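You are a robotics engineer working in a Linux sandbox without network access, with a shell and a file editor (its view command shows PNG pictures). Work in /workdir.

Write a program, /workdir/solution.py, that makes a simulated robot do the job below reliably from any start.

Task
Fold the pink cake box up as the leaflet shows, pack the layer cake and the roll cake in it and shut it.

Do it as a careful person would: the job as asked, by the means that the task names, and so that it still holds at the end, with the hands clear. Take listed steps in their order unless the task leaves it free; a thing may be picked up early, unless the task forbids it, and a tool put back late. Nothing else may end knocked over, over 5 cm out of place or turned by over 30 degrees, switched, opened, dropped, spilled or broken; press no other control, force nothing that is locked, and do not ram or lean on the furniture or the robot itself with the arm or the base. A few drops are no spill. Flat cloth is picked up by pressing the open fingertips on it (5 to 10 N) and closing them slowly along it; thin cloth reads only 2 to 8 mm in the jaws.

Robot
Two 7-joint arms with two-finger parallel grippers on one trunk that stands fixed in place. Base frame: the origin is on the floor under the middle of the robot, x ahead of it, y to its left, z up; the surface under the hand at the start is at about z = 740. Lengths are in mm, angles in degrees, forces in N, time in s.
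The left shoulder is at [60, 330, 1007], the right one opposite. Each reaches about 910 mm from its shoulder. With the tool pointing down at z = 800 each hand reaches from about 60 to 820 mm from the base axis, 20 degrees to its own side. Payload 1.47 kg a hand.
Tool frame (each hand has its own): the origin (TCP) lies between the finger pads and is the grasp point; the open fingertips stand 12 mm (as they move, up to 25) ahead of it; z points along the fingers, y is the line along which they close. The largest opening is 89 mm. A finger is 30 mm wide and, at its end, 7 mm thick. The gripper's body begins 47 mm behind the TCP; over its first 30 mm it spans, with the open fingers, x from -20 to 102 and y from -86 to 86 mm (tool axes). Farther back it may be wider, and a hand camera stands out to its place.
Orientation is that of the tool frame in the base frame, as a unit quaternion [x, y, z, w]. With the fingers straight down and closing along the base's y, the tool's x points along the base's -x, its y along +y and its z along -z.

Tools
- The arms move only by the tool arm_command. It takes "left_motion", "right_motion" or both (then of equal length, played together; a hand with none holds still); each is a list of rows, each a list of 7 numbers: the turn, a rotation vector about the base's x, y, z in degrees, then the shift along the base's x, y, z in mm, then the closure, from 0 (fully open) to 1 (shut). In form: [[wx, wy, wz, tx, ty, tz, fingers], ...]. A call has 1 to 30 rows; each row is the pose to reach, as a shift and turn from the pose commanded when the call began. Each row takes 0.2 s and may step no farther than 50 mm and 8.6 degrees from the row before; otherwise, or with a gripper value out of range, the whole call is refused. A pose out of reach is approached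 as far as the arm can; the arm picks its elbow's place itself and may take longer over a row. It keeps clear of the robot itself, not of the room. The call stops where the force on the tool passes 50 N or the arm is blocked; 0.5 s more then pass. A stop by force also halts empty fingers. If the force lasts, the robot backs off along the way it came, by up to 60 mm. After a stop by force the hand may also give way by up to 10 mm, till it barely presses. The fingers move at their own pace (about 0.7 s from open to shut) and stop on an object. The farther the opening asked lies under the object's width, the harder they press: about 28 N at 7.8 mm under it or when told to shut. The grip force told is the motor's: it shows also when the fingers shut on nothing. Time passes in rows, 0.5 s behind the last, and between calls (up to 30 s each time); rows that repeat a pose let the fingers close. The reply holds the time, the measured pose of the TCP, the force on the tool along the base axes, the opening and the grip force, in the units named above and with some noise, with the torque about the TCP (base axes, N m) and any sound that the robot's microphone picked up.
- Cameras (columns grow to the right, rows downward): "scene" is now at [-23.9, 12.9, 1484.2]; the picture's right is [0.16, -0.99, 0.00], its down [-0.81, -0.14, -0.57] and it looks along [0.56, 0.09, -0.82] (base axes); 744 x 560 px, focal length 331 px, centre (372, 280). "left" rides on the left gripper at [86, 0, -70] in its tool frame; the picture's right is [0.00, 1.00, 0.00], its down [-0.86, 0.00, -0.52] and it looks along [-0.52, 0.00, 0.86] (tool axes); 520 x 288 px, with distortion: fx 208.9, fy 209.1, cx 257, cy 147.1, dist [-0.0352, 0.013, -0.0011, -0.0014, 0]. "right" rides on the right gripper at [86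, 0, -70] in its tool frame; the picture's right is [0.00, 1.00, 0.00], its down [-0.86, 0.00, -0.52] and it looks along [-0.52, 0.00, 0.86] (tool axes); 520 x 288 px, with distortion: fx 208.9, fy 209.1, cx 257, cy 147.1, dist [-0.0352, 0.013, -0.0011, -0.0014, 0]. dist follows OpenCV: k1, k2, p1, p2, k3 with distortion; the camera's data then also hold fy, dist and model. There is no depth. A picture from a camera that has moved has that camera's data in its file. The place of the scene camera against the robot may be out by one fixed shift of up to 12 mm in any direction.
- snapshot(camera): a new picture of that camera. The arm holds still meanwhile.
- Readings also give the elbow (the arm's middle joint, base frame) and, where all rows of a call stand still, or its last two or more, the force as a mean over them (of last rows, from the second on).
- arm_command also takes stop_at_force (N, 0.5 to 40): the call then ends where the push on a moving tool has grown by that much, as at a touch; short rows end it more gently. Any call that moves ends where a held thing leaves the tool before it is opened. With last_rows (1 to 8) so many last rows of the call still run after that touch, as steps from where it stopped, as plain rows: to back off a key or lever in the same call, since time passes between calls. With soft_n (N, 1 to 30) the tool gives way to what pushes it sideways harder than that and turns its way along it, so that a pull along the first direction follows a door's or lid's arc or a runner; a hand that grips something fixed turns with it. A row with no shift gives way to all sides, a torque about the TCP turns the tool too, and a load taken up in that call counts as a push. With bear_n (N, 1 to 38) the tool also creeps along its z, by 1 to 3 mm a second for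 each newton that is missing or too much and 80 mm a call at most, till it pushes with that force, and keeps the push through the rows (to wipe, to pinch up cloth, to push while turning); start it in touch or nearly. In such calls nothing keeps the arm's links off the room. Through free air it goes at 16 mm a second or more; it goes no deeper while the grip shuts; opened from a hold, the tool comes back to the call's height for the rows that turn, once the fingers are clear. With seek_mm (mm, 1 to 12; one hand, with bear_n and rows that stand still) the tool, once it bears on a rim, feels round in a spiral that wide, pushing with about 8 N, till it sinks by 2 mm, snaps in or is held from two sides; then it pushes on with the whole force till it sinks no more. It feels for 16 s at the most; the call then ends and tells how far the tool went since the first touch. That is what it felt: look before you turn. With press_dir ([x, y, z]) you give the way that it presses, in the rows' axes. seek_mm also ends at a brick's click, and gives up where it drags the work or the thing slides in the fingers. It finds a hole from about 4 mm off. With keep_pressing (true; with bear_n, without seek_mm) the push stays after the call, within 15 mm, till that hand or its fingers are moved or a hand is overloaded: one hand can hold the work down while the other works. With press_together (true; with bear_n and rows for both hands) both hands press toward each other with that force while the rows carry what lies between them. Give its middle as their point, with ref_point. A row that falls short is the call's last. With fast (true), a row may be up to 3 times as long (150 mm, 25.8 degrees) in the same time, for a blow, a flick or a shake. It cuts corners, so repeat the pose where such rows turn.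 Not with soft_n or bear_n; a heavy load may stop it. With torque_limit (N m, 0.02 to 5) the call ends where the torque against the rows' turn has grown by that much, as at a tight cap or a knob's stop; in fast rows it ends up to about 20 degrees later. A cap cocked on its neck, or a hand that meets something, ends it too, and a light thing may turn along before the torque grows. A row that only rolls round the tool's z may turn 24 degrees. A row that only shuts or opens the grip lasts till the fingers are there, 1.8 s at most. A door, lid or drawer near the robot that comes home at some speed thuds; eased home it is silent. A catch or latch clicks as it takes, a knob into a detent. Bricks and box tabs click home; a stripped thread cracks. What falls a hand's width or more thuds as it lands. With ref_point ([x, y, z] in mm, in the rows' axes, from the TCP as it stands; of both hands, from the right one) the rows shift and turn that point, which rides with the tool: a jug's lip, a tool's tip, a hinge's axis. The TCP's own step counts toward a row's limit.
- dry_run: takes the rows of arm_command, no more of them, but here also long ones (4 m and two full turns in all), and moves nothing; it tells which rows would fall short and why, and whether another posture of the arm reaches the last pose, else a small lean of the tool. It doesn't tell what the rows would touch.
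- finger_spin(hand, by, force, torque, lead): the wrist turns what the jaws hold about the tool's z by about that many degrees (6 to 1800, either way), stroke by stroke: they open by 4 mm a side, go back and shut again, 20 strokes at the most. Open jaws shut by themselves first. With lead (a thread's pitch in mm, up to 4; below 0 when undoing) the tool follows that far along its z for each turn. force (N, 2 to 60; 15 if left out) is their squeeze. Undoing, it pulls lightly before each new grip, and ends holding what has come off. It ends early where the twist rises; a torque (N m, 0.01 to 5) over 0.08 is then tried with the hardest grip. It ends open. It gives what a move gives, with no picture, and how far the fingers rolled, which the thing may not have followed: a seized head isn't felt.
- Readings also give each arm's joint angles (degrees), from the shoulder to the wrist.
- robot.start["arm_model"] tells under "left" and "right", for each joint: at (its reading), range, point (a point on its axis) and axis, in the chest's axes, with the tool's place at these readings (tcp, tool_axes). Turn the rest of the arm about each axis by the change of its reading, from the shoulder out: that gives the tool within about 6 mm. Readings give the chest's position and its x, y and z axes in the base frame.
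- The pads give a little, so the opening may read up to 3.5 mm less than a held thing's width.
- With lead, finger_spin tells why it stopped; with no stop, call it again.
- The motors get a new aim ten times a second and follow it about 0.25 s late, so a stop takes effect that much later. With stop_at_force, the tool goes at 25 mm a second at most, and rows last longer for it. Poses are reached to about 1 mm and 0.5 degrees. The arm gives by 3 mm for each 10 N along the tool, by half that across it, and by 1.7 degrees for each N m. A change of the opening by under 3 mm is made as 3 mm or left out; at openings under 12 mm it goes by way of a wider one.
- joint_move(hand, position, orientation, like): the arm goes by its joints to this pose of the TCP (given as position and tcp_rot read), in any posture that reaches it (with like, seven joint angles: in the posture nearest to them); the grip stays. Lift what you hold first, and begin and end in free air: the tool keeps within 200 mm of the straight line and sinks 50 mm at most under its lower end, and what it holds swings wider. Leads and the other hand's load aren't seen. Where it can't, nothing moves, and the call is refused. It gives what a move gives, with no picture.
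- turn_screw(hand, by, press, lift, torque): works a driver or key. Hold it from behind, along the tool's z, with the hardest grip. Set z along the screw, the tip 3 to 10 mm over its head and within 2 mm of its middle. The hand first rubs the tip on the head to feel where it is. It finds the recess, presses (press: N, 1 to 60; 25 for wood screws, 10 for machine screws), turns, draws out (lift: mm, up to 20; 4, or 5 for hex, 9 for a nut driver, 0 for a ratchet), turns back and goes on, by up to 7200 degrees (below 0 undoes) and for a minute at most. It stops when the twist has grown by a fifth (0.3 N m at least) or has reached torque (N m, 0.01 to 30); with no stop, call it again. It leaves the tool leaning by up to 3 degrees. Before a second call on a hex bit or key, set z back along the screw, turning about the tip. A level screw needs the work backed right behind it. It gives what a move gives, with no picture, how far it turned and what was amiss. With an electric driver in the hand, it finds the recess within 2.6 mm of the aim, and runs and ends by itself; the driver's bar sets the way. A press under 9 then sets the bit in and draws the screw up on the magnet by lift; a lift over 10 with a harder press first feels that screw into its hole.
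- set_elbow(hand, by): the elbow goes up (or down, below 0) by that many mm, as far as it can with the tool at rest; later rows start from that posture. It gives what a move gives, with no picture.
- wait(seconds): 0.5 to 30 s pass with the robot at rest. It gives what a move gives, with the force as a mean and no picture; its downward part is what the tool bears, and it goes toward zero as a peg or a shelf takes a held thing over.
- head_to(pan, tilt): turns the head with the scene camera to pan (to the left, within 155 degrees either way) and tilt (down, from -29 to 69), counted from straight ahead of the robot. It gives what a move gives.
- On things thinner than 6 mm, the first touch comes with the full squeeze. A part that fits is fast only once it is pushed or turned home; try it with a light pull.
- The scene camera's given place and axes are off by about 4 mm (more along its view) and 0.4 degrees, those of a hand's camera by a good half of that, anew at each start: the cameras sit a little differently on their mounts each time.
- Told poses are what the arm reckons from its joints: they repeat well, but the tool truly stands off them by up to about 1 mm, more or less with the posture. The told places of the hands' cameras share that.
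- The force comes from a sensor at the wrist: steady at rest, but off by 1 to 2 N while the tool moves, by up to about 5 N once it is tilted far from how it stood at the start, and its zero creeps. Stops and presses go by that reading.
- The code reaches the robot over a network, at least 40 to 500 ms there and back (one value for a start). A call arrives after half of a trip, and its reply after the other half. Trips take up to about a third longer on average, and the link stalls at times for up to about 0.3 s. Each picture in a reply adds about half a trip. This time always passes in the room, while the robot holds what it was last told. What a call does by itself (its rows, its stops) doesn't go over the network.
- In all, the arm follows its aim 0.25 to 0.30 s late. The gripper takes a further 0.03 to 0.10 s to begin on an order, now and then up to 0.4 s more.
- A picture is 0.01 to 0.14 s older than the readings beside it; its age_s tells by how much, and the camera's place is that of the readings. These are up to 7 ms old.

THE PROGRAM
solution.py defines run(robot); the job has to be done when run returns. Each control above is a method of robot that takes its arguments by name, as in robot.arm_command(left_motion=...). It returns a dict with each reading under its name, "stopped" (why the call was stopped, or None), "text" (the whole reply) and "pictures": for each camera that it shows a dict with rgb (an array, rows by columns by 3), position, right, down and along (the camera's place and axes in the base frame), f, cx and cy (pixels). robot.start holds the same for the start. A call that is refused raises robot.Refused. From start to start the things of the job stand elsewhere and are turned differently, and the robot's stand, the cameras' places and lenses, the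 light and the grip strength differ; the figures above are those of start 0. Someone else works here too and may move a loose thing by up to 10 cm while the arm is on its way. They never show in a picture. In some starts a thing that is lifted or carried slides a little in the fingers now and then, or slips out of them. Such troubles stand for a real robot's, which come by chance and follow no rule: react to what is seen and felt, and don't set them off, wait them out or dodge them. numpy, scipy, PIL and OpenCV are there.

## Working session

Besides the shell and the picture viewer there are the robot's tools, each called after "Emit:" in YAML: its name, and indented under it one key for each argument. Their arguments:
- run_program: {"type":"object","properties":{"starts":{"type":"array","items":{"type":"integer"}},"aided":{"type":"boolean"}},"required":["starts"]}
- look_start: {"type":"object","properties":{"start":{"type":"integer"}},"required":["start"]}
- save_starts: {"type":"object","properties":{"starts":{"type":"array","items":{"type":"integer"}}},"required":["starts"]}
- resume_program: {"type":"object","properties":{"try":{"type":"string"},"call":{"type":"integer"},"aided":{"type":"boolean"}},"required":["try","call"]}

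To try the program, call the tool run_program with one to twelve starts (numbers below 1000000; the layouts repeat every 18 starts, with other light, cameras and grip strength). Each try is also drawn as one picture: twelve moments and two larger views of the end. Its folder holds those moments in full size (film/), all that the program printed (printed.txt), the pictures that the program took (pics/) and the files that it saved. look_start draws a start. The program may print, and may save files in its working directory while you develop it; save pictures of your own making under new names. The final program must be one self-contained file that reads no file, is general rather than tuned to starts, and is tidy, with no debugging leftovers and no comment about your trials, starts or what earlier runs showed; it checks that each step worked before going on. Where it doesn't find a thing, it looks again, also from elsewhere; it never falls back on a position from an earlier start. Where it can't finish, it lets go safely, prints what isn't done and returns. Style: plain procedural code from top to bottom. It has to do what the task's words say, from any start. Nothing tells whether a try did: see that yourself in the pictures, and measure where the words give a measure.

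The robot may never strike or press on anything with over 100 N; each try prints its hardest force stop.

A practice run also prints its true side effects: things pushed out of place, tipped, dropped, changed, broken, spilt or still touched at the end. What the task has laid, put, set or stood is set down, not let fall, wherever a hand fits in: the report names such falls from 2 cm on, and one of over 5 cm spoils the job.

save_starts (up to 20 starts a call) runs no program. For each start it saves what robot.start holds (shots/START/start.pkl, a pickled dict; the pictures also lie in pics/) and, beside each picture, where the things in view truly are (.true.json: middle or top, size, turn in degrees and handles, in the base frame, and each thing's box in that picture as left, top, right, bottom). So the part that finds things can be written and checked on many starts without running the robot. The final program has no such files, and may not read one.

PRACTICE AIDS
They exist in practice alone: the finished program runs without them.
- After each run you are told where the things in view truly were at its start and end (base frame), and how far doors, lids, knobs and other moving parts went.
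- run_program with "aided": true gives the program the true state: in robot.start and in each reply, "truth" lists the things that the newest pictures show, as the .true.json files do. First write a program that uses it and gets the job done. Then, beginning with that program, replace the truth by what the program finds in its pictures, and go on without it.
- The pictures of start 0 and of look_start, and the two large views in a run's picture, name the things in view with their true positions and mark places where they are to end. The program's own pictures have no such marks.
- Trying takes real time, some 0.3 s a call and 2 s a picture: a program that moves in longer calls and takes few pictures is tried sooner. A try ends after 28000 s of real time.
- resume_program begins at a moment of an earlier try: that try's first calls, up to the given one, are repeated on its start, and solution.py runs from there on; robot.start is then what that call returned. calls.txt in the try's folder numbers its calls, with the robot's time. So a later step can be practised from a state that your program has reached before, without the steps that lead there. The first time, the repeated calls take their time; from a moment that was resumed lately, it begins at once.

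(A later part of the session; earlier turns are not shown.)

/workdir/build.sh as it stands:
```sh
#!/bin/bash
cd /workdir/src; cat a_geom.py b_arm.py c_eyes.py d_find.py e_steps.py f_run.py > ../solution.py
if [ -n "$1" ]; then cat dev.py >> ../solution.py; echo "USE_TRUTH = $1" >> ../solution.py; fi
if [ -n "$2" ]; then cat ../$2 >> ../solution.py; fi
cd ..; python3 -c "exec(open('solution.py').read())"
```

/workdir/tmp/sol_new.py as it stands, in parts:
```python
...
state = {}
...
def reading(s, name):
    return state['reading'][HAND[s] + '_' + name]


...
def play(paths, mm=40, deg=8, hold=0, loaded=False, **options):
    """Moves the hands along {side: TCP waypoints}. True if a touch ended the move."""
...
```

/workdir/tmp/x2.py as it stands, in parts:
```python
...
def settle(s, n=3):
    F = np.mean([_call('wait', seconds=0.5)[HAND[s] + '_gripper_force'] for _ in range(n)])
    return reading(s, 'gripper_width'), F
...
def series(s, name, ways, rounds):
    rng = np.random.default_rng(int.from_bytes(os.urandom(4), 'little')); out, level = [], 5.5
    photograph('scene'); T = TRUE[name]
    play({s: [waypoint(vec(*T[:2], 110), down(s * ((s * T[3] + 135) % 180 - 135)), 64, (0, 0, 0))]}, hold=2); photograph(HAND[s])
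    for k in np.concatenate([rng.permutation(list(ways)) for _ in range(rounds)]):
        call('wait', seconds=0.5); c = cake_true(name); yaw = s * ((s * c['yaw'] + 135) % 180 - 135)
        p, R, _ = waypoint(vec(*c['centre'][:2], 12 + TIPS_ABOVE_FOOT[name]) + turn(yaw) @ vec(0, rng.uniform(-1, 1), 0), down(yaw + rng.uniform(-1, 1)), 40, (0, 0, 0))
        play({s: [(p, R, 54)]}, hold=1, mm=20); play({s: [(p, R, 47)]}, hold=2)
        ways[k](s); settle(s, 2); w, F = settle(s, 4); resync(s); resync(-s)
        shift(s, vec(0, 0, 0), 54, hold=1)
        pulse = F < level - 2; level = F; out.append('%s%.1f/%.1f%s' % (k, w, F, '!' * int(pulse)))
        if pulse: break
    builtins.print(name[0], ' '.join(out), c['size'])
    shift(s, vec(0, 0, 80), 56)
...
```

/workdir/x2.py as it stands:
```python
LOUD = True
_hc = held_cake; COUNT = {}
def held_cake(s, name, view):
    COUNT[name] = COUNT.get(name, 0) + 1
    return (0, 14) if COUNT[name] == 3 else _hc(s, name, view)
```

Emit:
run_program:
  starts: [4,6,11,12,217,355,357,322]
  aided: true

```text
start 4: the program ran to its end; ended at 146 s after 89 calls; force stops 0; side effects: none; picture: runs/166_start4/film.png
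truly, at the start (base frame, mm): pink cake box middle [562.0, -28.0, 741.0], turned -108.0 degrees; layer cake middle [671.0, 388.0, 769.0], turned -150.0 degrees; pink cake box inside top [566.0, -29.0, 742.0], turned -108.0 degrees; roll cake middle [711.0, -298.0, 769.0], turned -155.0 degrees; pink cake box left front ear middle [513.0, 116.0, 741.0], turned to -0.0 degrees (shut 90.0, open 0.0); pink cake box front wall middle [474.0, 1.0, 741.0], turned to 0.0 degrees (shut 90.0, open 0.0); pink cake box left outer wall middle [601.0, 91.0, 741.0], turned to 0.0 degrees (shut 90.0, open 0.0); pink cake box left wall top middle [610.0, 121.0, 741.0], turned to 0.0 degrees (shut 90.0, open 0.0); pink cake box left inner wall middle [620.0, 150.0, 741.0], turned to 0.0 degrees (shut 90.0, open 0.0); pink cake box right front ear middle [438.0, -115.0, 741.0], turned to -0.0 degrees (shut 90.0, open 0.0); pink cake box left back ear middle [686.0, 60.0, 741.0], turned to 0.0 degrees (shut 90.0, open 0.0); pink cake box back wall middle [650.0, -57.0, 741.0], turned to -0.0 degrees (shut 90.0, open 0.0); pink cake box right outer wall middle [523.0, -147.0, 741.0], turned to 0.0 degrees (shut 90.0, open 0.0); pink cake box right wall top middle [513.0, -176.0, 741.0], turned to 0.0 degrees (shut 90.0, open 0.0); black work board middle [671.0, 388.0, 746.0], turned -150.0 degrees
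truly, at the end (base frame, mm): pink cake box right front ear middle [438.0, -115.0, 741.0], turned to -0.0 degrees (shut 90.0, open 0.0)
truly, parts that move: pink cake box left front ear turns from 90 (shut) to 0 (open) degrees: -0 at the start, -0 to -0 on the way, -0 at the end; pink cake box front wall turns from 90 (shut) to 0 (open) degrees: 0 at the start, 0 to 0 on the way, 0 at the end; pink cake box left outer wall turns from 90 (shut) to 0 (open) degrees: 0 at the start, 0 to 0 on the way, 0 at the end; pink cake box left wall top turns from 90 (shut) to 0 (open) degrees: 0 at the start, 0 to 0 on the way, 0 at the end; pink cake box left inner wall turns from 90 (shut) to 0 (open) degrees: 0 at the start, 0 to 0 on the way, 0 at the end; pink cake box right front ear turns from 90 (shut) to 0 (open) degrees: -0 at the start, -0 to -0 on the way, -0 at the end; pink cake box left back ear turns from 90 (shut) to 0 (open) degrees: 0 at the start, 0 to 0 on the way, 0 at the end; pink cake box back wall turns from 90 (shut) to 0 (open) degrees: -0 at the start, -0 to -0 on the way, -0 at the end
l K34.3/5.8 K34.3/3.8! [140.0, 42.0, 34.0]
r K35.4/4.5 K34.7/4.7 K34.7/4.9 K34.7/4.8 [140.0, 42.0, 35.0]
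The box is folded, packed and shut.

start 6: the program ran to its end; ended at 86 s after 53 calls; force stops 0; side effects: layer cake broken; roll cake broken; picture: runs/166_start6/film.png
truly, at the start (base frame, mm): pink cake box middle [547.0, 90.0, 741.0], turned -106.0 degrees; layer cake middle [638.0, 435.0, 769.0], turned -50.0 degrees; pink cake box inside top [550.0, 88.0, 742.0], turned -106.0 degrees; roll cake middle [618.0, -220.0, 769.0], turned -93.0 degrees; pink cake box right inner wall middle [495.0, -90.0, 741.0], turned to 0.0 degrees (shut 90.0, open 0.0); pink cake box right wall top middle [503.0, -61.0, 741.0], turned to 0.0 degrees (shut 90.0, open 0.0); pink cake box left front ear middle [493.0, 232.0, 741.0], turned to -0.0 degrees (shut 90.0, open 0.0); pink cake box right outer wall middle [512.0, -31.0, 741.0], turned to 0.0 degrees (shut 90.0, open 0.0); pink cake box right front ear middle [425.0, -2.0, 741.0], turned to -0.0 degrees (shut 90.0, open 0.0); pink cake box left inner wall middle [598.0, 269.0, 741.0], turned to 0.0 degrees (shut 90.0, open 0.0); pink cake box left wall top middle [590.0, 240.0, 741.0], turned to 0.0 degrees (shut 90.0, open 0.0); pink cake box left outer wall middle [581.0, 210.0, 741.0], turned to 0.0 degrees (shut 90.0, open 0.0); red work board middle [618.0, -220.0, 746.0], turned -93.0 degrees; pink cake box right back ear middle [600.0, -53.0, 741.0], turned to 0.0 degrees (shut 90.0, open 0.0); black work board middle [638.0, 435.0, 746.0], turned -50.0 degrees; pink cake box front wall middle [458.0, 115.0, 741.0], turned to 0.0 degrees (shut 90.0, open 0.0)
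truly, at the end (base frame, mm): 
truly, parts that move: pink cake box right inner wall turns from 90 (shut) to 0 (open) degrees: 0 at the start, 0 to 0 on the way, 0 at the end; pink cake box right wall top turns from 90 (shut) to 0 (open) degrees: 0 at the start, 0 to 0 on the way, 0 at the end; pink cake box left front ear turns from 90 (shut) to 0 (open) degrees: -0 at the start, -0 to -0 on the way, -0 at the end; pink cake box right outer wall turns from 90 (shut) to 0 (open) degrees: 0 at the start, 0 to 0 on the way, 0 at the end; pink cake box right front ear turns from 90 (shut) to 0 (open) degrees: -0 at the start, -0 to -0 on the way, -0 at the end; pink cake box left inner wall turns from 90 (shut) to 0 (open) degrees: 0 at the start, 0 to 0 on the way, 0 at the end; pink cake box left wall top turns from 90 (shut) to 0 (open) degrees: 0 at the start, 0 to 0 on the way, 0 at the end; pink cake box left outer wall turns from 90 (shut) to 0 (open) degrees: 0 at the start, 0 to 0 on the way, 0 at the end
l K34.0/6.3 K32.6/3.6! [140.0, 42.0, 34.0]
r K34.7/0.6! [140.0, 42.0, 35.0]
The box is folded, packed and shut.

start 11: the program ran to its end; ended at 144 s after 113 calls; force stops 0; side effects: layer cake broken; picture: runs/166_start11/film.png
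truly, at the start (base frame, mm): pink cake box middle [448.0, -61.0, 741.0], turned -58.0 degrees; layer cake middle [550.0, 293.0, 769.0], turned 99.0 degrees; pink cake box inside top [451.0, -59.0, 742.0], turned -58.0 degrees; roll cake middle [561.0, -373.0, 769.0], turned 14.0 degrees; pink cake box left back ear middle [461.0, 91.0, 741.0], turned to 0.0 degrees (shut 90.0, open 0.0); pink cake box left lid wing middle [548.0, 131.0, 741.0], turned to 0.0 degrees (shut 90.0, open 0.0); pink cake box left outer wall middle [382.0, 45.0, 741.0], turned to 0.0 degrees (shut 90.0, open 0.0); pink cake box right front ear middle [435.0, -212.0, 741.0], turned to -0.0 degrees (shut 90.0, open 0.0); pink cake box left wall top middle [365.0, 72.0, 741.0], turned to 0.0 degrees (shut 90.0, open 0.0); pink cake box back wall middle [526.0, -12.0, 741.0], turned to -0.0 degrees (shut 90.0, open 0.0); pink cake box left inner wall middle [349.0, 98.0, 741.0], turned to 0.0 degrees (shut 90.0, open 0.0); pink cake box lid middle [604.0, 37.0, 741.0], turned to 0.0 degrees (shut 90.0, open 0.0); pink cake box right inner wall middle [547.0, -219.0, 741.0], turned to 0.0 degrees (shut 90.0, open 0.0); pink cake box right wall top middle [530.0, -193.0, 741.0], turned to 0.0 degrees (shut 90.0, open 0.0); pink cake box right outer wall middle [514.0, -167.0, 741.0], turned to 0.0 degrees (shut 90.0, open 0.0); red work board middle [561.0, -373.0, 746.0], turned 14.0 degrees
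truly, at the end (base frame, mm): pink cake box middle [448.0, -61.0, 741.0], turned -58.0 degrees; pink cake box right front ear middle [435.0, -212.0, 741.0], turned to -0.0 degrees (shut 90.0, open 0.0); pink cake box front wall middle [369.0, -109.0, 741.0], turned to 0.0 degrees (shut 90.0, open 0.0); pink cake box left inner wall middle [349.0, 98.0, 741.0], turned to 0.0 degrees (shut 90.0, open 0.0)
truly, parts that move: pink cake box left back ear turns from 90 (shut) to 0 (open) degrees: 0 at the start, 0 to 0 on the way, 0 at the end; pink cake box left lid wing turns from 90 (shut) to 0 (open) degrees: 0 at the start, 0 to 0 on the way, 0 at the end; pink cake box left outer wall turns from 90 (shut) to 0 (open) degrees: 0 at the start, 0 to 0 on the way, 0 at the end; pink cake box right front ear turns from 90 (shut) to 0 (open) degrees: -0 at the start, -0 to -0 on the way, -0 at the end; pink cake box left wall top turns from 90 (shut) to 0 (open) degrees: 0 at the start, 0 to 0 on the way, 0 at the end; pink cake box back wall turns from 90 (shut) to 0 (open) degrees: -0 at the start, -0 to -0 on the way, -0 at the end; pink cake box left inner wall turns from 90 (shut) to 0 (open) degrees: 0 at the start, 0 to 0 on the way, 0 at the end; pink cake box lid turns from 90 (shut) to 0 (open) degrees: 0 at the start, 0 to 0 on the way, 0 at the end
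l K34.3/5.5 K34.3/5.9 K34.3/5.9 K32.8/3.7! [140.0, 42.0, 34.0]
r K35.5/3.8 K34.7/5.0 K34.7/5.1 K34.3/3.9 [140.0, 42.0, 35.0]
The box is folded, packed and shut.

start 12: the program ran to its end; ended at 140 s after 101 calls; force stops 0; side effects: layer cake broken; picture: runs/166_start12/film.png
truly, at the start (base frame, mm): pink cake box middle [494.0, 118.0, 741.0], turned -109.0 degrees; layer cake middle [633.0, 423.0, 769.0], turned -23.0 degrees; pink cake box inside top [498.0, 117.0, 742.0], turned -109.0 degrees; roll cake middle [572.0, -272.0, 769.0], turned -15.0 degrees; pink cake box right inner wall middle [434.0, -59.0, 741.0], turned to 0.0 degrees (shut 90.0, open 0.0); pink cake box left front ear middle [446.0, 262.0, 741.0], turned to -0.0 degrees (shut 90.0, open 0.0); pink cake box right wall top middle [444.0, -30.0, 741.0], turned to 0.0 degrees (shut 90.0, open 0.0); pink cake box right outer wall middle [454.0, 0.0, 741.0], turned to 0.0 degrees (shut 90.0, open 0.0); pink cake box left inner wall middle [554.0, 295.0, 741.0], turned to 0.0 degrees (shut 90.0, open 0.0); pink cake box left wall top middle [544.0, 266.0, 741.0], turned to 0.0 degrees (shut 90.0, open 0.0); pink cake box right back ear middle [542.0, -26.0, 741.0], turned to 0.0 degrees (shut 90.0, open 0.0); pink cake box left outer wall middle [534.0, 237.0, 741.0], turned to 0.0 degrees (shut 90.0, open 0.0); red work board middle [572.0, -272.0, 746.0], turned -15.0 degrees; pink cake box right front ear middle [369.0, 32.0, 741.0], turned to -0.0 degrees (shut 90.0, open 0.0); pink cake box front wall middle [407.0, 147.0, 741.0], turned to 0.0 degrees (shut 90.0, open 0.0); pink cake box right lid wing middle [636.0, -45.0, 741.0], turned to 0.0 degrees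 (shut 90.0, open 0.0)
truly, at the end (base frame, mm): pink cake box middle [494.0, 118.0, 741.0], turned -109.0 degrees; pink cake box left front ear middle [446.0, 262.0, 741.0], turned to -0.0 degrees (shut 90.0, open 0.0); pink cake box front wall middle [407.0, 147.0, 741.0], turned to 0.0 degrees (shut 90.0, open 0.0)
truly, parts that move: pink cake box right inner wall turns from 90 (shut) to 0 (open) degrees: 0 at the start, 0 to 0 on the way, 0 at the end; pink cake box left front ear turns from 90 (shut) to 0 (open) degrees: -0 at the start, -0 to -0 on the way, -0 at the end; pink cake box right wall top turns from 90 (shut) to 0 (open) degrees: 0 at the start, 0 to 0 on the way, 0 at the end; pink cake box right outer wall turns from 90 (shut) to 0 (open) degrees: 0 at the start, 0 to 0 on the way, 0 at the end; pink cake box left inner wall turns from 90 (shut) to 0 (open) degrees: 0 at the start, 0 to 0 on the way, 0 at the end; pink cake box left wall top turns from 90 (shut) to 0 (open) degrees: 0 at the start, 0 to 0 on the way, 0 at the end; pink cake box right back ear turns from 90 (shut) to 0 (open) degrees: 0 at the start, 0 to 0 on the way, 0 at the end; pink cake box left outer wall turns from 90 (shut) to 0 (open) degrees: 0 at the start, 0 to 0 on the way, 0 at the end
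l K34.3/6.2 K34.3/4.7 K33.7/1.8! [140.0, 42.0, 34.0]
r K34.6/4.6 K34.0/3.6 K34.3/2.6 K34.6/2.9 [140.0, 42.0, 35.0]
The box is folded, packed and shut.

start 217: the program ran to its end; ended at 146 s after 113 calls; force stops 0; side effects: roll cake broken; picture: runs/166_start217/film.png
truly, at the start (base frame, mm): pink cake box middle [550.0, -13.0, 741.0], turned -92.0 degrees; layer cake middle [731.0, 365.0, 769.0], turned -19.0 degrees; pink cake box inside top [554.0, -13.0, 742.0], turned -92.0 degrees; roll cake middle [679.0, -310.0, 769.0], turned -159.0 degrees; pink cake box right front ear middle [454.0, -131.0, 741.0], turned to -0.0 degrees (shut 90.0, open 0.0); pink cake box right inner wall middle [542.0, -200.0, 741.0], turned to 0.0 degrees (shut 90.0, open 0.0); pink cake box right wall top middle [544.0, -169.0, 741.0], turned to 0.0 degrees (shut 90.0, open 0.0); pink cake box right outer wall middle [545.0, -138.0, 741.0], turned to 0.0 degrees (shut 90.0, open 0.0); pink cake box front wall middle [458.0, -9.0, 741.0], turned to 0.0 degrees (shut 90.0, open 0.0); pink cake box right back ear middle [636.0, -138.0, 741.0], turned to 0.0 degrees (shut 90.0, open 0.0); red work board middle [679.0, -310.0, 746.0], turned -159.0 degrees
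truly, at the end (base frame, mm): 
truly, parts that move: pink cake box right front ear turns from 90 (shut) to 0 (open) degrees: -0 at the start, -0 to -0 on the way, -0 at the end; pink cake box right inner wall turns from 90 (shut) to 0 (open) degrees: 0 at the start, 0 to 0 on the way, 0 at the end; pink cake box right wall top turns from 90 (shut) to 0 (open) degrees: 0 at the start, 0 to 0 on the way, 0 at the end; pink cake box right outer wall turns from 90 (shut) to 0 (open) degrees: 0 at the start, 0 to 0 on the way, 0 at the end; pink cake box front wall turns from 90 (shut) to 0 (open) degrees: 0 at the start, 0 to 0 on the way, 0 at the end; pink cake box right back ear turns from 90 (shut) to 0 (open) degrees: 0 at the start, 0 to 0 on the way, 0 at the end; pink cake box left front ear turns from 90 (shut) to 0 (open) degrees: -0 at the start, -0 to -0 on the way, -0 at the end; pink cake box left inner wall turns from 90 (shut) to 0 (open) degrees: 0 at the start, 0 to 0 on the way, 0 at the end
l K34.5/6.0 K34.8/4.8 K34.5/6.1 K34.8/5.1 [140.0, 42.0, 34.0]
r K35.1/4.3 K35.1/4.1 K34.5/2.1 K34.8/1.5 [140.0, 42.0, 35.0]
The box is folded, packed and shut.

start 355: the program ran to its end; ended at 135 s after 89 calls; force stops 0; side effects: layer cake broken; picture: runs/166_start355/film.png
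truly, at the start (base frame, mm): pink cake box middle [447.0, -61.0, 741.0], turned -110.0 degrees; layer cake middle [680.0, 242.0, 769.0], turned -165.0 degrees; pink cake box inside top [451.0, -63.0, 742.0], turned -110.0 degrees; roll cake middle [637.0, -284.0, 771.0], turned 15.0 degrees; pink cake box right back ear middle [491.0, -207.0, 741.0], turned to -0.0 degrees (shut 90.0, open 0.0); pink cake box right inner wall middle [383.0, -237.0, 741.0], turned to 0.0 degrees (shut 90.0, open 0.0); pink cake box right wall top middle [394.0, -208.0, 741.0], turned to 0.0 degrees (shut 90.0, open 0.0); pink cake box right lid wing middle [585.0, -228.0, 741.0], turned to -0.1 degrees (shut 90.0, open 0.0); pink cake box right outer wall middle [404.0, -179.0, 741.0], turned to -0.0 degrees (shut 90.0, open 0.0); red work board middle [637.0, -284.0, 747.0], turned 14.0 degrees; pink cake box back wall middle [534.0, -93.0, 741.0], turned to 0.0 degrees (shut 90.0, open 0.0); pink cake box right front ear middle [320.0, -144.0, 741.0], turned to -0.0 degrees (shut 90.0, open 0.0); pink cake box lid middle [620.0, -124.0, 741.0], turned to -0.0 degrees (shut 90.0, open 0.0); pink cake box tuck flap middle [703.0, -154.0, 741.0], turned to 0.0 degrees (shut 90.0, open 0.0); pink cake box front wall middle [360.0, -30.0, 741.0], turned to 0.0 degrees (shut 90.0, open 0.0); pink cake box left lid wing middle [660.0, -22.0, 741.0], turned to -0.0 degrees (shut 90.0, open 0.0)
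truly, at the end (base frame, mm): pink cake box middle [447.0, -61.0, 741.0], turned -110.0 degrees; pink cake box right inner wall middle [383.0, -237.0, 741.0], turned to -0.0 degrees (shut 90.0, open 0.0); pink cake box right wall top middle [394.0, -208.0, 741.0], turned to 0.0 degrees (shut 90.0, open 0.0); pink cake box right outer wall middle [404.0, -179.0, 741.0], turned to -0.0 degrees (shut 90.0, open 0.0); pink cake box right front ear middle [320.0, -144.0, 741.0], turned to -0.0 degrees (shut 90.0, open 0.0); pink cake box left front ear middle [403.0, 84.0, 741.0], turned to 0.0 degrees (shut 90.0, open 0.0)
truly, parts that move: pink cake box right back ear turns from 90 (shut) to 0 (open) degrees: -0 at the start, -0 to -0 on the way, -0 at the end; pink cake box right inner wall turns from 90 (shut) to 0 (open) degrees: 0 at the start, 0 to 0 on the way, -0 at the end; pink cake box right wall top turns from 90 (shut) to 0 (open) degrees: 0 at the start, 0 to 0 on the way, 0 at the end; pink cake box right lid wing turns from 90 (shut) to 0 (open) degrees: -0.1 at the start, -0.1 to -0.1 on the way, -0.1 at the end; pink cake box right outer wall turns from 90 (shut) to 0 (open) degrees: -0 at the start, -0 to -0 on the way, -0 at the end; pink cake box back wall turns from 90 (shut) to 0 (open) degrees: 0 at the start, 0 to 0 on the way, 0 at the end; pink cake box right front ear turns from 90 (shut) to 0 (open) degrees: -0 at the start, -0 to -0 on the way, -0 at the end; pink cake box lid turns from 90 (shut) to 0 (open) degrees: -0 at the start, -0.1 to -0 on the way, -0.1 at the end
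l K34.3/5.9 K33.6/0.9! [140.0, 42.0, 34.0]
r K34.8/4.8 K35.3/4.2 K34.8/4.8 K35.3/3.9 [140.0, 42.0, 35.0]
The box is folded, packed and shut.

start 357: the program ran to its end; ended at 105 s after 77 calls; force stops 0; side effects: layer cake broken; roll cake broken; picture: runs/166_start357/film.png
truly, at the start (base frame, mm): pink cake box middle [395.0, -30.0, 741.0], turned -79.0 degrees; layer cake middle [528.0, 333.0, 769.0], turned 39.0 degrees; pink cake box inside top [399.0, -29.0, 742.0], turned -79.0 degrees; roll cake middle [599.0, -320.0, 769.0], turned 43.0 degrees; pink cake box right outer wall middle [420.0, -152.0, 741.0], turned to 0.0 degrees (shut 90.0, open 0.0); pink cake box right wall top middle [426.0, -183.0, 741.0], turned to 0.0 degrees (shut 90.0, open 0.0); pink cake box left back ear middle [460.0, 108.0, 741.0], turned to 0.0 degrees (shut 90.0, open 0.0); black work board middle [528.0, 333.0, 746.0], turned 39.0 degrees; pink cake box right inner wall middle [432.0, -213.0, 741.0], turned to 0.0 degrees (shut 90.0, open 0.0); pink cake box left lid wing middle [556.0, 114.0, 741.0], turned to 0.0 degrees (shut 90.0, open 0.0); pink cake box right back ear middle [508.0, -131.0, 741.0], turned to 0.0 degrees (shut 90.0, open 0.0); pink cake box left inner wall middle [358.0, 154.0, 741.0], turned to 0.0 degrees (shut 90.0, open 0.0); pink cake box right front ear middle [330.0, -167.0, 741.0], turned to -0.0 degrees (shut 90.0, open 0.0); pink cake box left wall top middle [364.0, 123.0, 741.0], turned to 0.0 degrees (shut 90.0, open 0.0); pink cake box left outer wall middle [370.0, 93.0, 741.0], turned to 0.0 degrees (shut 90.0, open 0.0); pink cake box back wall middle [486.0, -11.0, 741.0], turned to -0.0 degrees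 (shut 90.0, open 0.0)
truly, at the end (base frame, mm): pink cake box middle [395.0, -30.0, 741.0], turned -79.0 degrees; pink cake box right inner wall middle [432.0, -213.0, 741.0], turned to 0.0 degrees (shut 90.0, open 0.0); pink cake box right front ear middle [330.0, -167.0, 741.0], turned to -0.0 degrees (shut 90.0, open 0.0); pink cake box right wall top middle [426.0, -183.0, 741.0], turned to 0.0 degrees (shut 90.0, open 0.0); pink cake box left inner wall middle [358.0, 154.0, 741.0], turned to 0.0 degrees (shut 90.0, open 0.0); pink cake box right outer wall middle [420.0, -152.0, 741.0], turned to 0.0 degrees (shut 90.0, open 0.0); pink cake box left wall top middle [364.0, 123.0, 741.0], turned to 0.0 degrees (shut 90.0, open 0.0); pink cake box left outer wall middle [370.0, 93.0, 741.0], turned to 0.0 degrees (shut 90.0, open 0.0)
truly, parts that move: pink cake box right outer wall turns from 90 (shut) to 0 (open) degrees: 0 at the start, 0 to 0 on the way, 0 at the end; pink cake box right wall top turns from 90 (shut) to 0 (open) degrees: 0 at the start, 0 to 0 on the way, 0 at the end; pink cake box left back ear turns from 90 (shut) to 0 (open) degrees: 0 at the start, 0 to 0 on the way, 0 at the end; pink cake box right inner wall turns from 90 (shut) to 0 (open) degrees: 0 at the start, 0 to 0 on the way, 0 at the end; pink cake box left lid wing turns from 90 (shut) to 0 (open) degrees: 0 at the start, 0 to 0 on the way, 0 at the end; pink cake box right back ear turns from 90 (shut) to 0 (open) degrees: 0 at the start, 0 to 0 on the way, 0 at the end; pink cake box left inner wall turns from 90 (shut) to 0 (open) degrees: 0 at the start, 0 to 0 on the way, 0 at the end; pink cake box right front ear turns from 90 (shut) to 0 (open) degrees: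 -0 at the start, -0 to -0 on the way, -0 at the end
l K33.2/2.1! [140.0, 42.0, 34.0]
r K34.1/3.5 K34.1/2.7 K34.7/1.1 K33.2/2.2 [140.0, 42.0, 35.0]
The box is folded, packed and shut.

start 322: the program ran to its end; ended at 196 s after 113 calls; force stops 0; side effects: none; picture: runs/166_start322/film.png
truly, at the start (base frame, mm): pink cake box middle [539.0, 96.0, 741.0], turned -58.0 degrees; layer cake middle [681.0, 433.0, 769.0], turned -65.0 degrees; pink cake box inside top [542.0, 98.0, 742.0], turned -58.0 degrees; roll cake middle [705.0, -133.0, 769.0], turned 30.0 degrees; pink cake box left inner wall middle [439.0, 255.0, 741.0], turned to 0.0 degrees (shut 90.0, open 0.0); pink cake box left wall top middle [456.0, 228.0, 741.0], turned to 0.0 degrees (shut 90.0, open 0.0); pink cake box left back ear middle [551.0, 247.0, 741.0], turned to 0.0 degrees (shut 90.0, open 0.0); pink cake box left outer wall middle [472.0, 202.0, 741.0], turned to 0.0 degrees (shut 90.0, open 0.0); pink cake box left lid wing middle [639.0, 287.0, 741.0], turned to 0.0 degrees (shut 90.0, open 0.0); pink cake box left front ear middle [397.0, 151.0, 741.0], turned to -0.0 degrees (shut 90.0, open 0.0); pink cake box back wall middle [617.0, 145.0, 741.0], turned to -0.0 degrees (shut 90.0, open 0.0); black work board middle [681.0, 433.0, 746.0], turned -65.0 degrees; pink cake box lid middle [695.0, 193.0, 741.0], turned to 0.0 degrees (shut 90.0, open 0.0); pink cake box front wall middle [460.0, 47.0, 741.0], turned to 0.0 degrees (shut 90.0, open 0.0); pink cake box tuck flap middle [769.0, 240.0, 741.0], turned to -0.0 degrees (shut 90.0, open 0.0)
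truly, at the end (base frame, mm): pink cake box left inner wall middle [439.0, 255.0, 741.0], turned to 0.0 degrees (shut 90.0, open 0.0); pink cake box left wall top middle [456.0, 228.0, 741.0], turned to 0.0 degrees (shut 90.0, open 0.0); pink cake box left outer wall middle [472.0, 202.0, 741.0], turned to 0.0 degrees (shut 90.0, open 0.0); pink cake box left front ear middle [397.0, 151.0, 741.0], turned to -0.0 degrees (shut 90.0, open 0.0)
truly, parts that move: pink cake box left inner wall turns from 90 (shut) to 0 (open) degrees: 0 at the start, 0 to 0 on the way, 0 at the end; pink cake box left wall top turns from 90 (shut) to 0 (open) degrees: 0 at the start, 0 to 0 on the way, 0 at the end; pink cake box left back ear turns from 90 (shut) to 0 (open) degrees: 0 at the start, 0 to 0 on the way, 0 at the end; pink cake box left outer wall turns from 90 (shut) to 0 (open) degrees: 0 at the start, 0 to 0 on the way, 0 at the end; pink cake box left lid wing turns from 90 (shut) to 0 (open) degrees: 0 at the start, 0 to 0 on the way, 0 at the end; pink cake box left front ear turns from 90 (shut) to 0 (open) degrees: -0 at the start, -0 to -0 on the way, -0 at the end; pink cake box back wall turns from 90 (shut) to 0 (open) degrees: -0 at the start, -0 to -0 on the way, -0 at the end; pink cake box lid turns from 90 (shut) to 0 (open) degrees: 0 at the start, 0 to 0 on the way, 0 at the end
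l K34.4/5.9 K34.4/6.2 K34.8/4.7 K34.4/5.4 [140.0, 42.0, 34.0]
r K35.6/4.0 K34.8/5.1 K35.2/4.7 K35.6/4.3 [140.0, 42.0, 35.0]
The box is folded, packed and shut.
```

```bash
cd /workdir
for d in runs/14[0-9]_* runs/153_*; do [ -f $d/dev.txt ] && g=$(grep -h 'grip .* shut\|grip .*(shut' $d/dev.txt | head -3 | sed 's/ *grip //; s/tips [0-9.]* //' | tr '\n' '|') && [ -n "$g" ] && echo "${d#runs/} $g"; done | sort -t'(' -k2 | awk '{print}' | cut -c1-150
```

```text
142_start220 5.8 at 34.5/32.6 (shut 14)|1.4 at 38.0/37.6 (shut 14)|
141_start201 6.0 at 34.4/32.6 (shut 14)|6.5 at 34.0/32.6 (shut 18)|1.9 at 38.0/37.6 (shut 19)|
153_start350 4.9 at 35.4/32.6 (shut 15)|1.1 at 38.4/37.6 (shut 14)|
153_start348 6.0 at 34.0/32.6 (shut 15)|1.3 at 37.9/37.6 (shut 16)|
142_start226 6.5 at 34.4/32.6 (shut 16)|1.7 at 37.9/37.6 (shut 20)|
153_start343 4.8 at 34.8/32.6 (shut 17)|1.3 at 38.0/37.6 (shut 17)|
145_start321 6.1 at 34.8/32.6 (shut 17)|1.8 at 37.9/37.6 (shut 20)|
145_start319 5.6 at 34.4/32.6 (shut 18)|1.0 at 38.1/37.6 (shut 22)|
142_start217 2.1 at 32.5/32.6 (shut 18)|1.2 at 37.1/37.6 (shut 16)|
142_start244 6.0 at 34.4/32.6 (shut 18)|1.2 at 37.9/37.6 (shut 20)|
145_start326 5.7 at 34.8/32.6 (shut 19)|1.4 at 38.4/37.6 (shut 19)|
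145_start332 5.4 at 34.8/32.6 (shut 19)|1.7 at 38.0/37.6 (shut 19)|
153_start337 5.5 at 34.4/32.6 (shut 20)|1.9 at 38.0/37.6 (shut 17)|
142_start239 6.6 at 34.6/32.6 (shut 20)|2.0 at 38.1/37.6 (shut 23)|
142_start233 6.3 at 34.3/32.6 (shut 20)|2.1 at 38.0/37.6 (shut 20)|
145_start320 6.4 at 34.3/32.6 (shut 20)|2.5 at 30.4/29.6 (shut 22)|2.2 at 37.8/37.6 (shut 23)|
153_start347 5.7 at 34.4/32.6 (shut 21)|1.2 at 38.0/37.6 (shut 17)|
145_start318 6.2 at 34.3/32.6 (shut 21)|1.5 at 38.1/37.6 (shut 17)|
145_start314 6.7 at 34.4/32.6 (shut 21)|1.6 at 37.9/37.6 (shut 22)|
145_start316 6.1 at 34.3/32.6 (shut 21)|1.7 at 38.1/37.6 (shut 21)|
143_start232 5.7 at 34.8/32.6 (shut 21)|1.8 at 38.0/37.6 (shut 17)|
142_start232 6.1 at 34.8/32.6 (shut 21)|1.9 at 38.0/37.6 (shut 17)|
153_start349 6.2 at 34.3/32.6 (shut 21)|2.2 at 38.1/37.6 (shut 17)|
145_start323 6.3 at 34.4/32.6 (shut 21)|2.2 at 38.1/37.6 (shut 21)|
142_start235 6.2 at 34.4/32.6 (shut 22)|1.3 at 36.7/36.6 (shut 23)|
153_start345 7.0 at 34.1/32.6 (shut 22)|1.7 at 37.9/37.6 (shut 23)|
153_start342 6.7 at 34.0/32.6 (shut 22)|1.8 at 38.0/37.6 (shut 23)|
153_start352 6.3 at 34.8/32.6 (shut 22)|1.9 at 38.0/37.6 (shut 23)|
153_start346 5.9 at 34.4/32.6 (shut 22)|2.1 at 37.2/37.6 (shut 20)|
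145_start322 6.6 at 34.4/32.6 (shut 22)|3.4 at 33.2/32.6 (shut 23)|2.4 at 38.0/37.6 (shut 22)|
153_start351 6.1 at 34.6/32.6 (shut 23)|1.5 at 38.1/37.6 (shut 23)|
142_start250 7.0 at 34.0/32.6 (shut 23)|1.6 at 38.0/37.6 (shut 20)|1.7 at 38.0/37.6 (shut 14)|
145_start333 5.8 at 34.4/32.6 (shut 23)|1.8 at 38.0/37.6 (shut 23)|
142_start221 6.5 at 34.4/32.6 (shut 23)|1.9 at 36.8/37.6 (shut 23)|
153_start344 5.9 at 34.4/32.6 (shut 23)|1.9 at 38.0/37.6 (shut 23)|
142_start238 5.5 at 34.6/32.6 (shut 23)|1.9 at 38.1/37.6 (shut 23)|
142_start251 5.9 at 34.5/32.6 (shut 23)|2.4 at 38.0/37.6 (shut 23)|
145_start317 5.6 at 34.0/32.6 (shut 23)|2.5 at 38.0/37.6 (shut 23)|
```

```bash
cd /workdir && for r in 094 098; do d=$(ls -d runs/${r}_* | head -1); tail -22 $d/solution.py | cut -c1-220; for d in runs/${r}_*; do echo $d; head -8 $d/printed.txt | cut -c1-260; done; done
```

```text
            if j < 2: S += rawv(s, [(w, 0)]).lower()
        t = state['reading']['truth']; t = t.get('things', t) if isinstance(t, dict) else t
        up = next(x for x in t if x['name'] == name)['centre'][2] - c['centre'][2]
        W, F = np.mean(ws, 0); est = W + F / 0.6
        out.append('%s%s%s:%.1f/%.0f' % (k, S, '' if up > 11 else '!', F, est))
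        if adapt and est < w0 - 1.6: w0 = est + 0.5
        resync(s); _call('arm_command', **{HAND[s] + '_motion': [[0, 0, 0, *((p - state[s][0]) * f).tolist(), 1 - w / 89] for f in (0.4, 0.7, 0.95)]})
        raw(s, [(50, 0)]); resync(s); state[s] = (*state[s][:2], 50)
      if w0 < 31: break
    print(name, ' '.join(out))
    shift(s, vec(0, 0, 80), 56)
def staged(*ds):
    def way(s, w0):
        out = ''
        for d in ds:
            S = rawv(s, [(w0 - d, 0)] * 6); out += '[%s%s]' % (S + ' ' * bool(S), '%.1f' % (reading(s, 'gripper_width') - w0 + d))
        return out, w0 - ds[-1]
    return way
def pack_and_shut():
  for s, name, depth, way in ((1, 'layer cake', 25, dict(K=staged(0.2, 3.3, 6.4))), (-1, 'roll cake', 22, dict(L=staged(2.5, 6.5)))):
    trial_series(s, name, depth, way, 20)
  stand_aside(); call('head_to', pan=150, tilt=-20)
runs/094_start11
The box is folded, packed and shut.
runs/094_start4
The box is folded, packed and shut.
runs/094_start6
The box is folded, packed and shut.
    path(s, [pose], **k); p, R = measured(s)
    print(np.round(pose[0][1:]), 'o%.0f/%.1f' % (pose[2] if len(pose) > 2 else 0, reading(s, 'gripper_width')), 'e', (p - state[s][0])[1:], 'F', np.round(reading(s, 'force')), angles(names))

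def say(w, s=1, names=None):
    print('      ', w, 'w %.1f' % reading(s, 'gripper_width'), np.round(reading(s, 'force')), angles(names or [HAND[s] + k for k in (' top', ' inner', ' back ear', ' front ear', ' outer')] + ['front']))
_ls = lid_shut
def lid_shut():
    ok = _ls(); t = LOG[-2]['true']['folds']; print('   side view: lid %.1f' % state['folds']['lid'], ok, 'true', t.get('lid'), t.get('tuck'), t.get('front')); return ok
USE_TRUTH = False
exec(open('/workdir/xg0.py').read())
print = builtins.print
def fastG(n, d=9.8, back=3.2):
    def way(s, w0):
        t0 = state['reading']['time_s']
        rawv(s, [(46, 4)])
        S = rawv(s, [(w0 - d if i < n else w0 - d + back, -0.5 * (i + 1)) for i in range(8)]); w = reading(s, 'gripper_width'); f = reading(s, 'gripper_force')
        return S + '(%.1f %.1f)' % (w - w0 + d - back, f), w0 - d + back
    return way
def pack_and_shut():
  for s, name, depth in ((1, 'layer cake', 24), (-1, 'roll cake', 21)):
    trial_series(s, name, depth, dict(a=fastG(1), b=fastG(2)), 8)
  stand_aside(); call('head_to', pan=150, tilt=-20); photograph('scene')
runs/098_start11
layer cake a(-1.1 7.0)!:5.5/43 b(-0.3 0.1)!:1.0/37 a(1.0 4.9):4.1/38 b(-0.6 7.6)!:6.6/41 a(0.6 5.2):3.4/37 b(1.4 4.8):2.4/36 a(-0.2 7.2)!:6.6/40 b(0.6 3.0)!:1.9/33 a(0.6 1.6)!:1.2/30 bS8(1.8 5.1):3.0/30
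roll cake a(-1.1 5.9)!:5.9/44 b(-1.1 6.1):5.7/44 a(-1.1 6.3):5.4/43 b(0.1 2.5):2.7/40 a(-0.7 7.0)!:6.8/44 b(0.5 2.0):1.9/38 a(-0.2 6.6)!:7.0/43 b(-0.6 8.2)!:7.5/43 a(0.6 2.1):1.9/35 b(1.3 4.2):4.0/37 a(0.1 3.0):3.1/34 b(0.5 2.9):2.1/33 a(1.6 4.7):4.1/35 b(0.8 
The box is folded, packed and shut.
runs/098_start4
layer cake a(-1.1 6.9)!:6.0/44 b(-1.4 7.3)!:3.4/41 a(0.3 0.2)!:0.3/36 b(0.8 3.1):2.7/35 a(-1.2 6.5)!:6.5/40 b(-0.9 6.9)!:5.9/39 a(-0.2 0.2)!:0.9/32 b(1.4 4.2):4.2/34 a(0.7 2.7):2.8/31 b(1.4 4.6):2.8/31 a(-1.0 6.0)!:5.9/35 b(0.7 3.6):3.0/31 a(-1.0 6.8)!:6.2/35 
roll cake a(-1.1 6.8)!:5.7/44 b(-1.1 6.2)!:6.0/44 a(-1.1 5.3)!:5.7/44 b(-1.4 7.1)!:6.7/45 a(-1.1 5.7)!:5.8/44 b(-1.1 6.1)!:5.9/44 a(-1.1 6.3)!:5.4/43 b(-1.1 6.0)!:5.7/44 a(-1.1 5.7)!:5.7/44 b(-1.1 5.8)!:5.6/44 a(0.6 4.0):3.9/42 b(0.6 2.3):2.0/39 a(0.4 4.6)!:4.
The box is folded, packed and shut.
runs/098_start6
layer cake a(-1.1 7.3)!:5.7/43 b(3.0 0.0)!:0.9/38 a(-4.2 13.2)!:2.0/35 b(0.6 5.7)s2s1!:2.5/34 a(0.4 2.2)!:1.8/31 b(1.0 4.3):3.4/31 a(1.7 7.6)s2!:1.8/28 b(0.8 4.0):3.5/29
roll cake a(1.7 5.3):1.0/37 b(-0.7 8.1)!:7.9/43 a(0.6 1.6):1.5/34 b(-0.2 6.3):5.9/37 a(0.9 1.5):1.7/31 b(0.2 2.4):2.1/29
The box is folded, packed and shut.
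```

```bash
cd /workdir
cat xl0.py - > tmp/x2.py <<'E'
def fine(first, until):
    def way(s):
        p, R, _ = state[s]; play({s: [(p, R, first)]}, hold=2); seq = []
        for _ in range(5):
            settle(s, 2); w = reading(s, 'gripper_width'); seq.append('%.1f/%.1f' % (w, reading(s, 'gripper_force')))
            if w < until: break
            play({s: [(p, R, w - 2.5)]}, hold=2)
        open('seq.txt', 'a').write('%d %s\n' % (s, ' '.join(seq)))
    return way
WAYS, ROUNDS = {1: dict(F=fine(41, 35.6)), -1: dict(F=fine(41, 35.9))}, 10
E
sed -i 's/pulse = F < level - 2; level = F/pulse = F < 3; level = F/' tmp/x2.py; ./build.sh False tmp/x2.py
```

```text
(no output)
```

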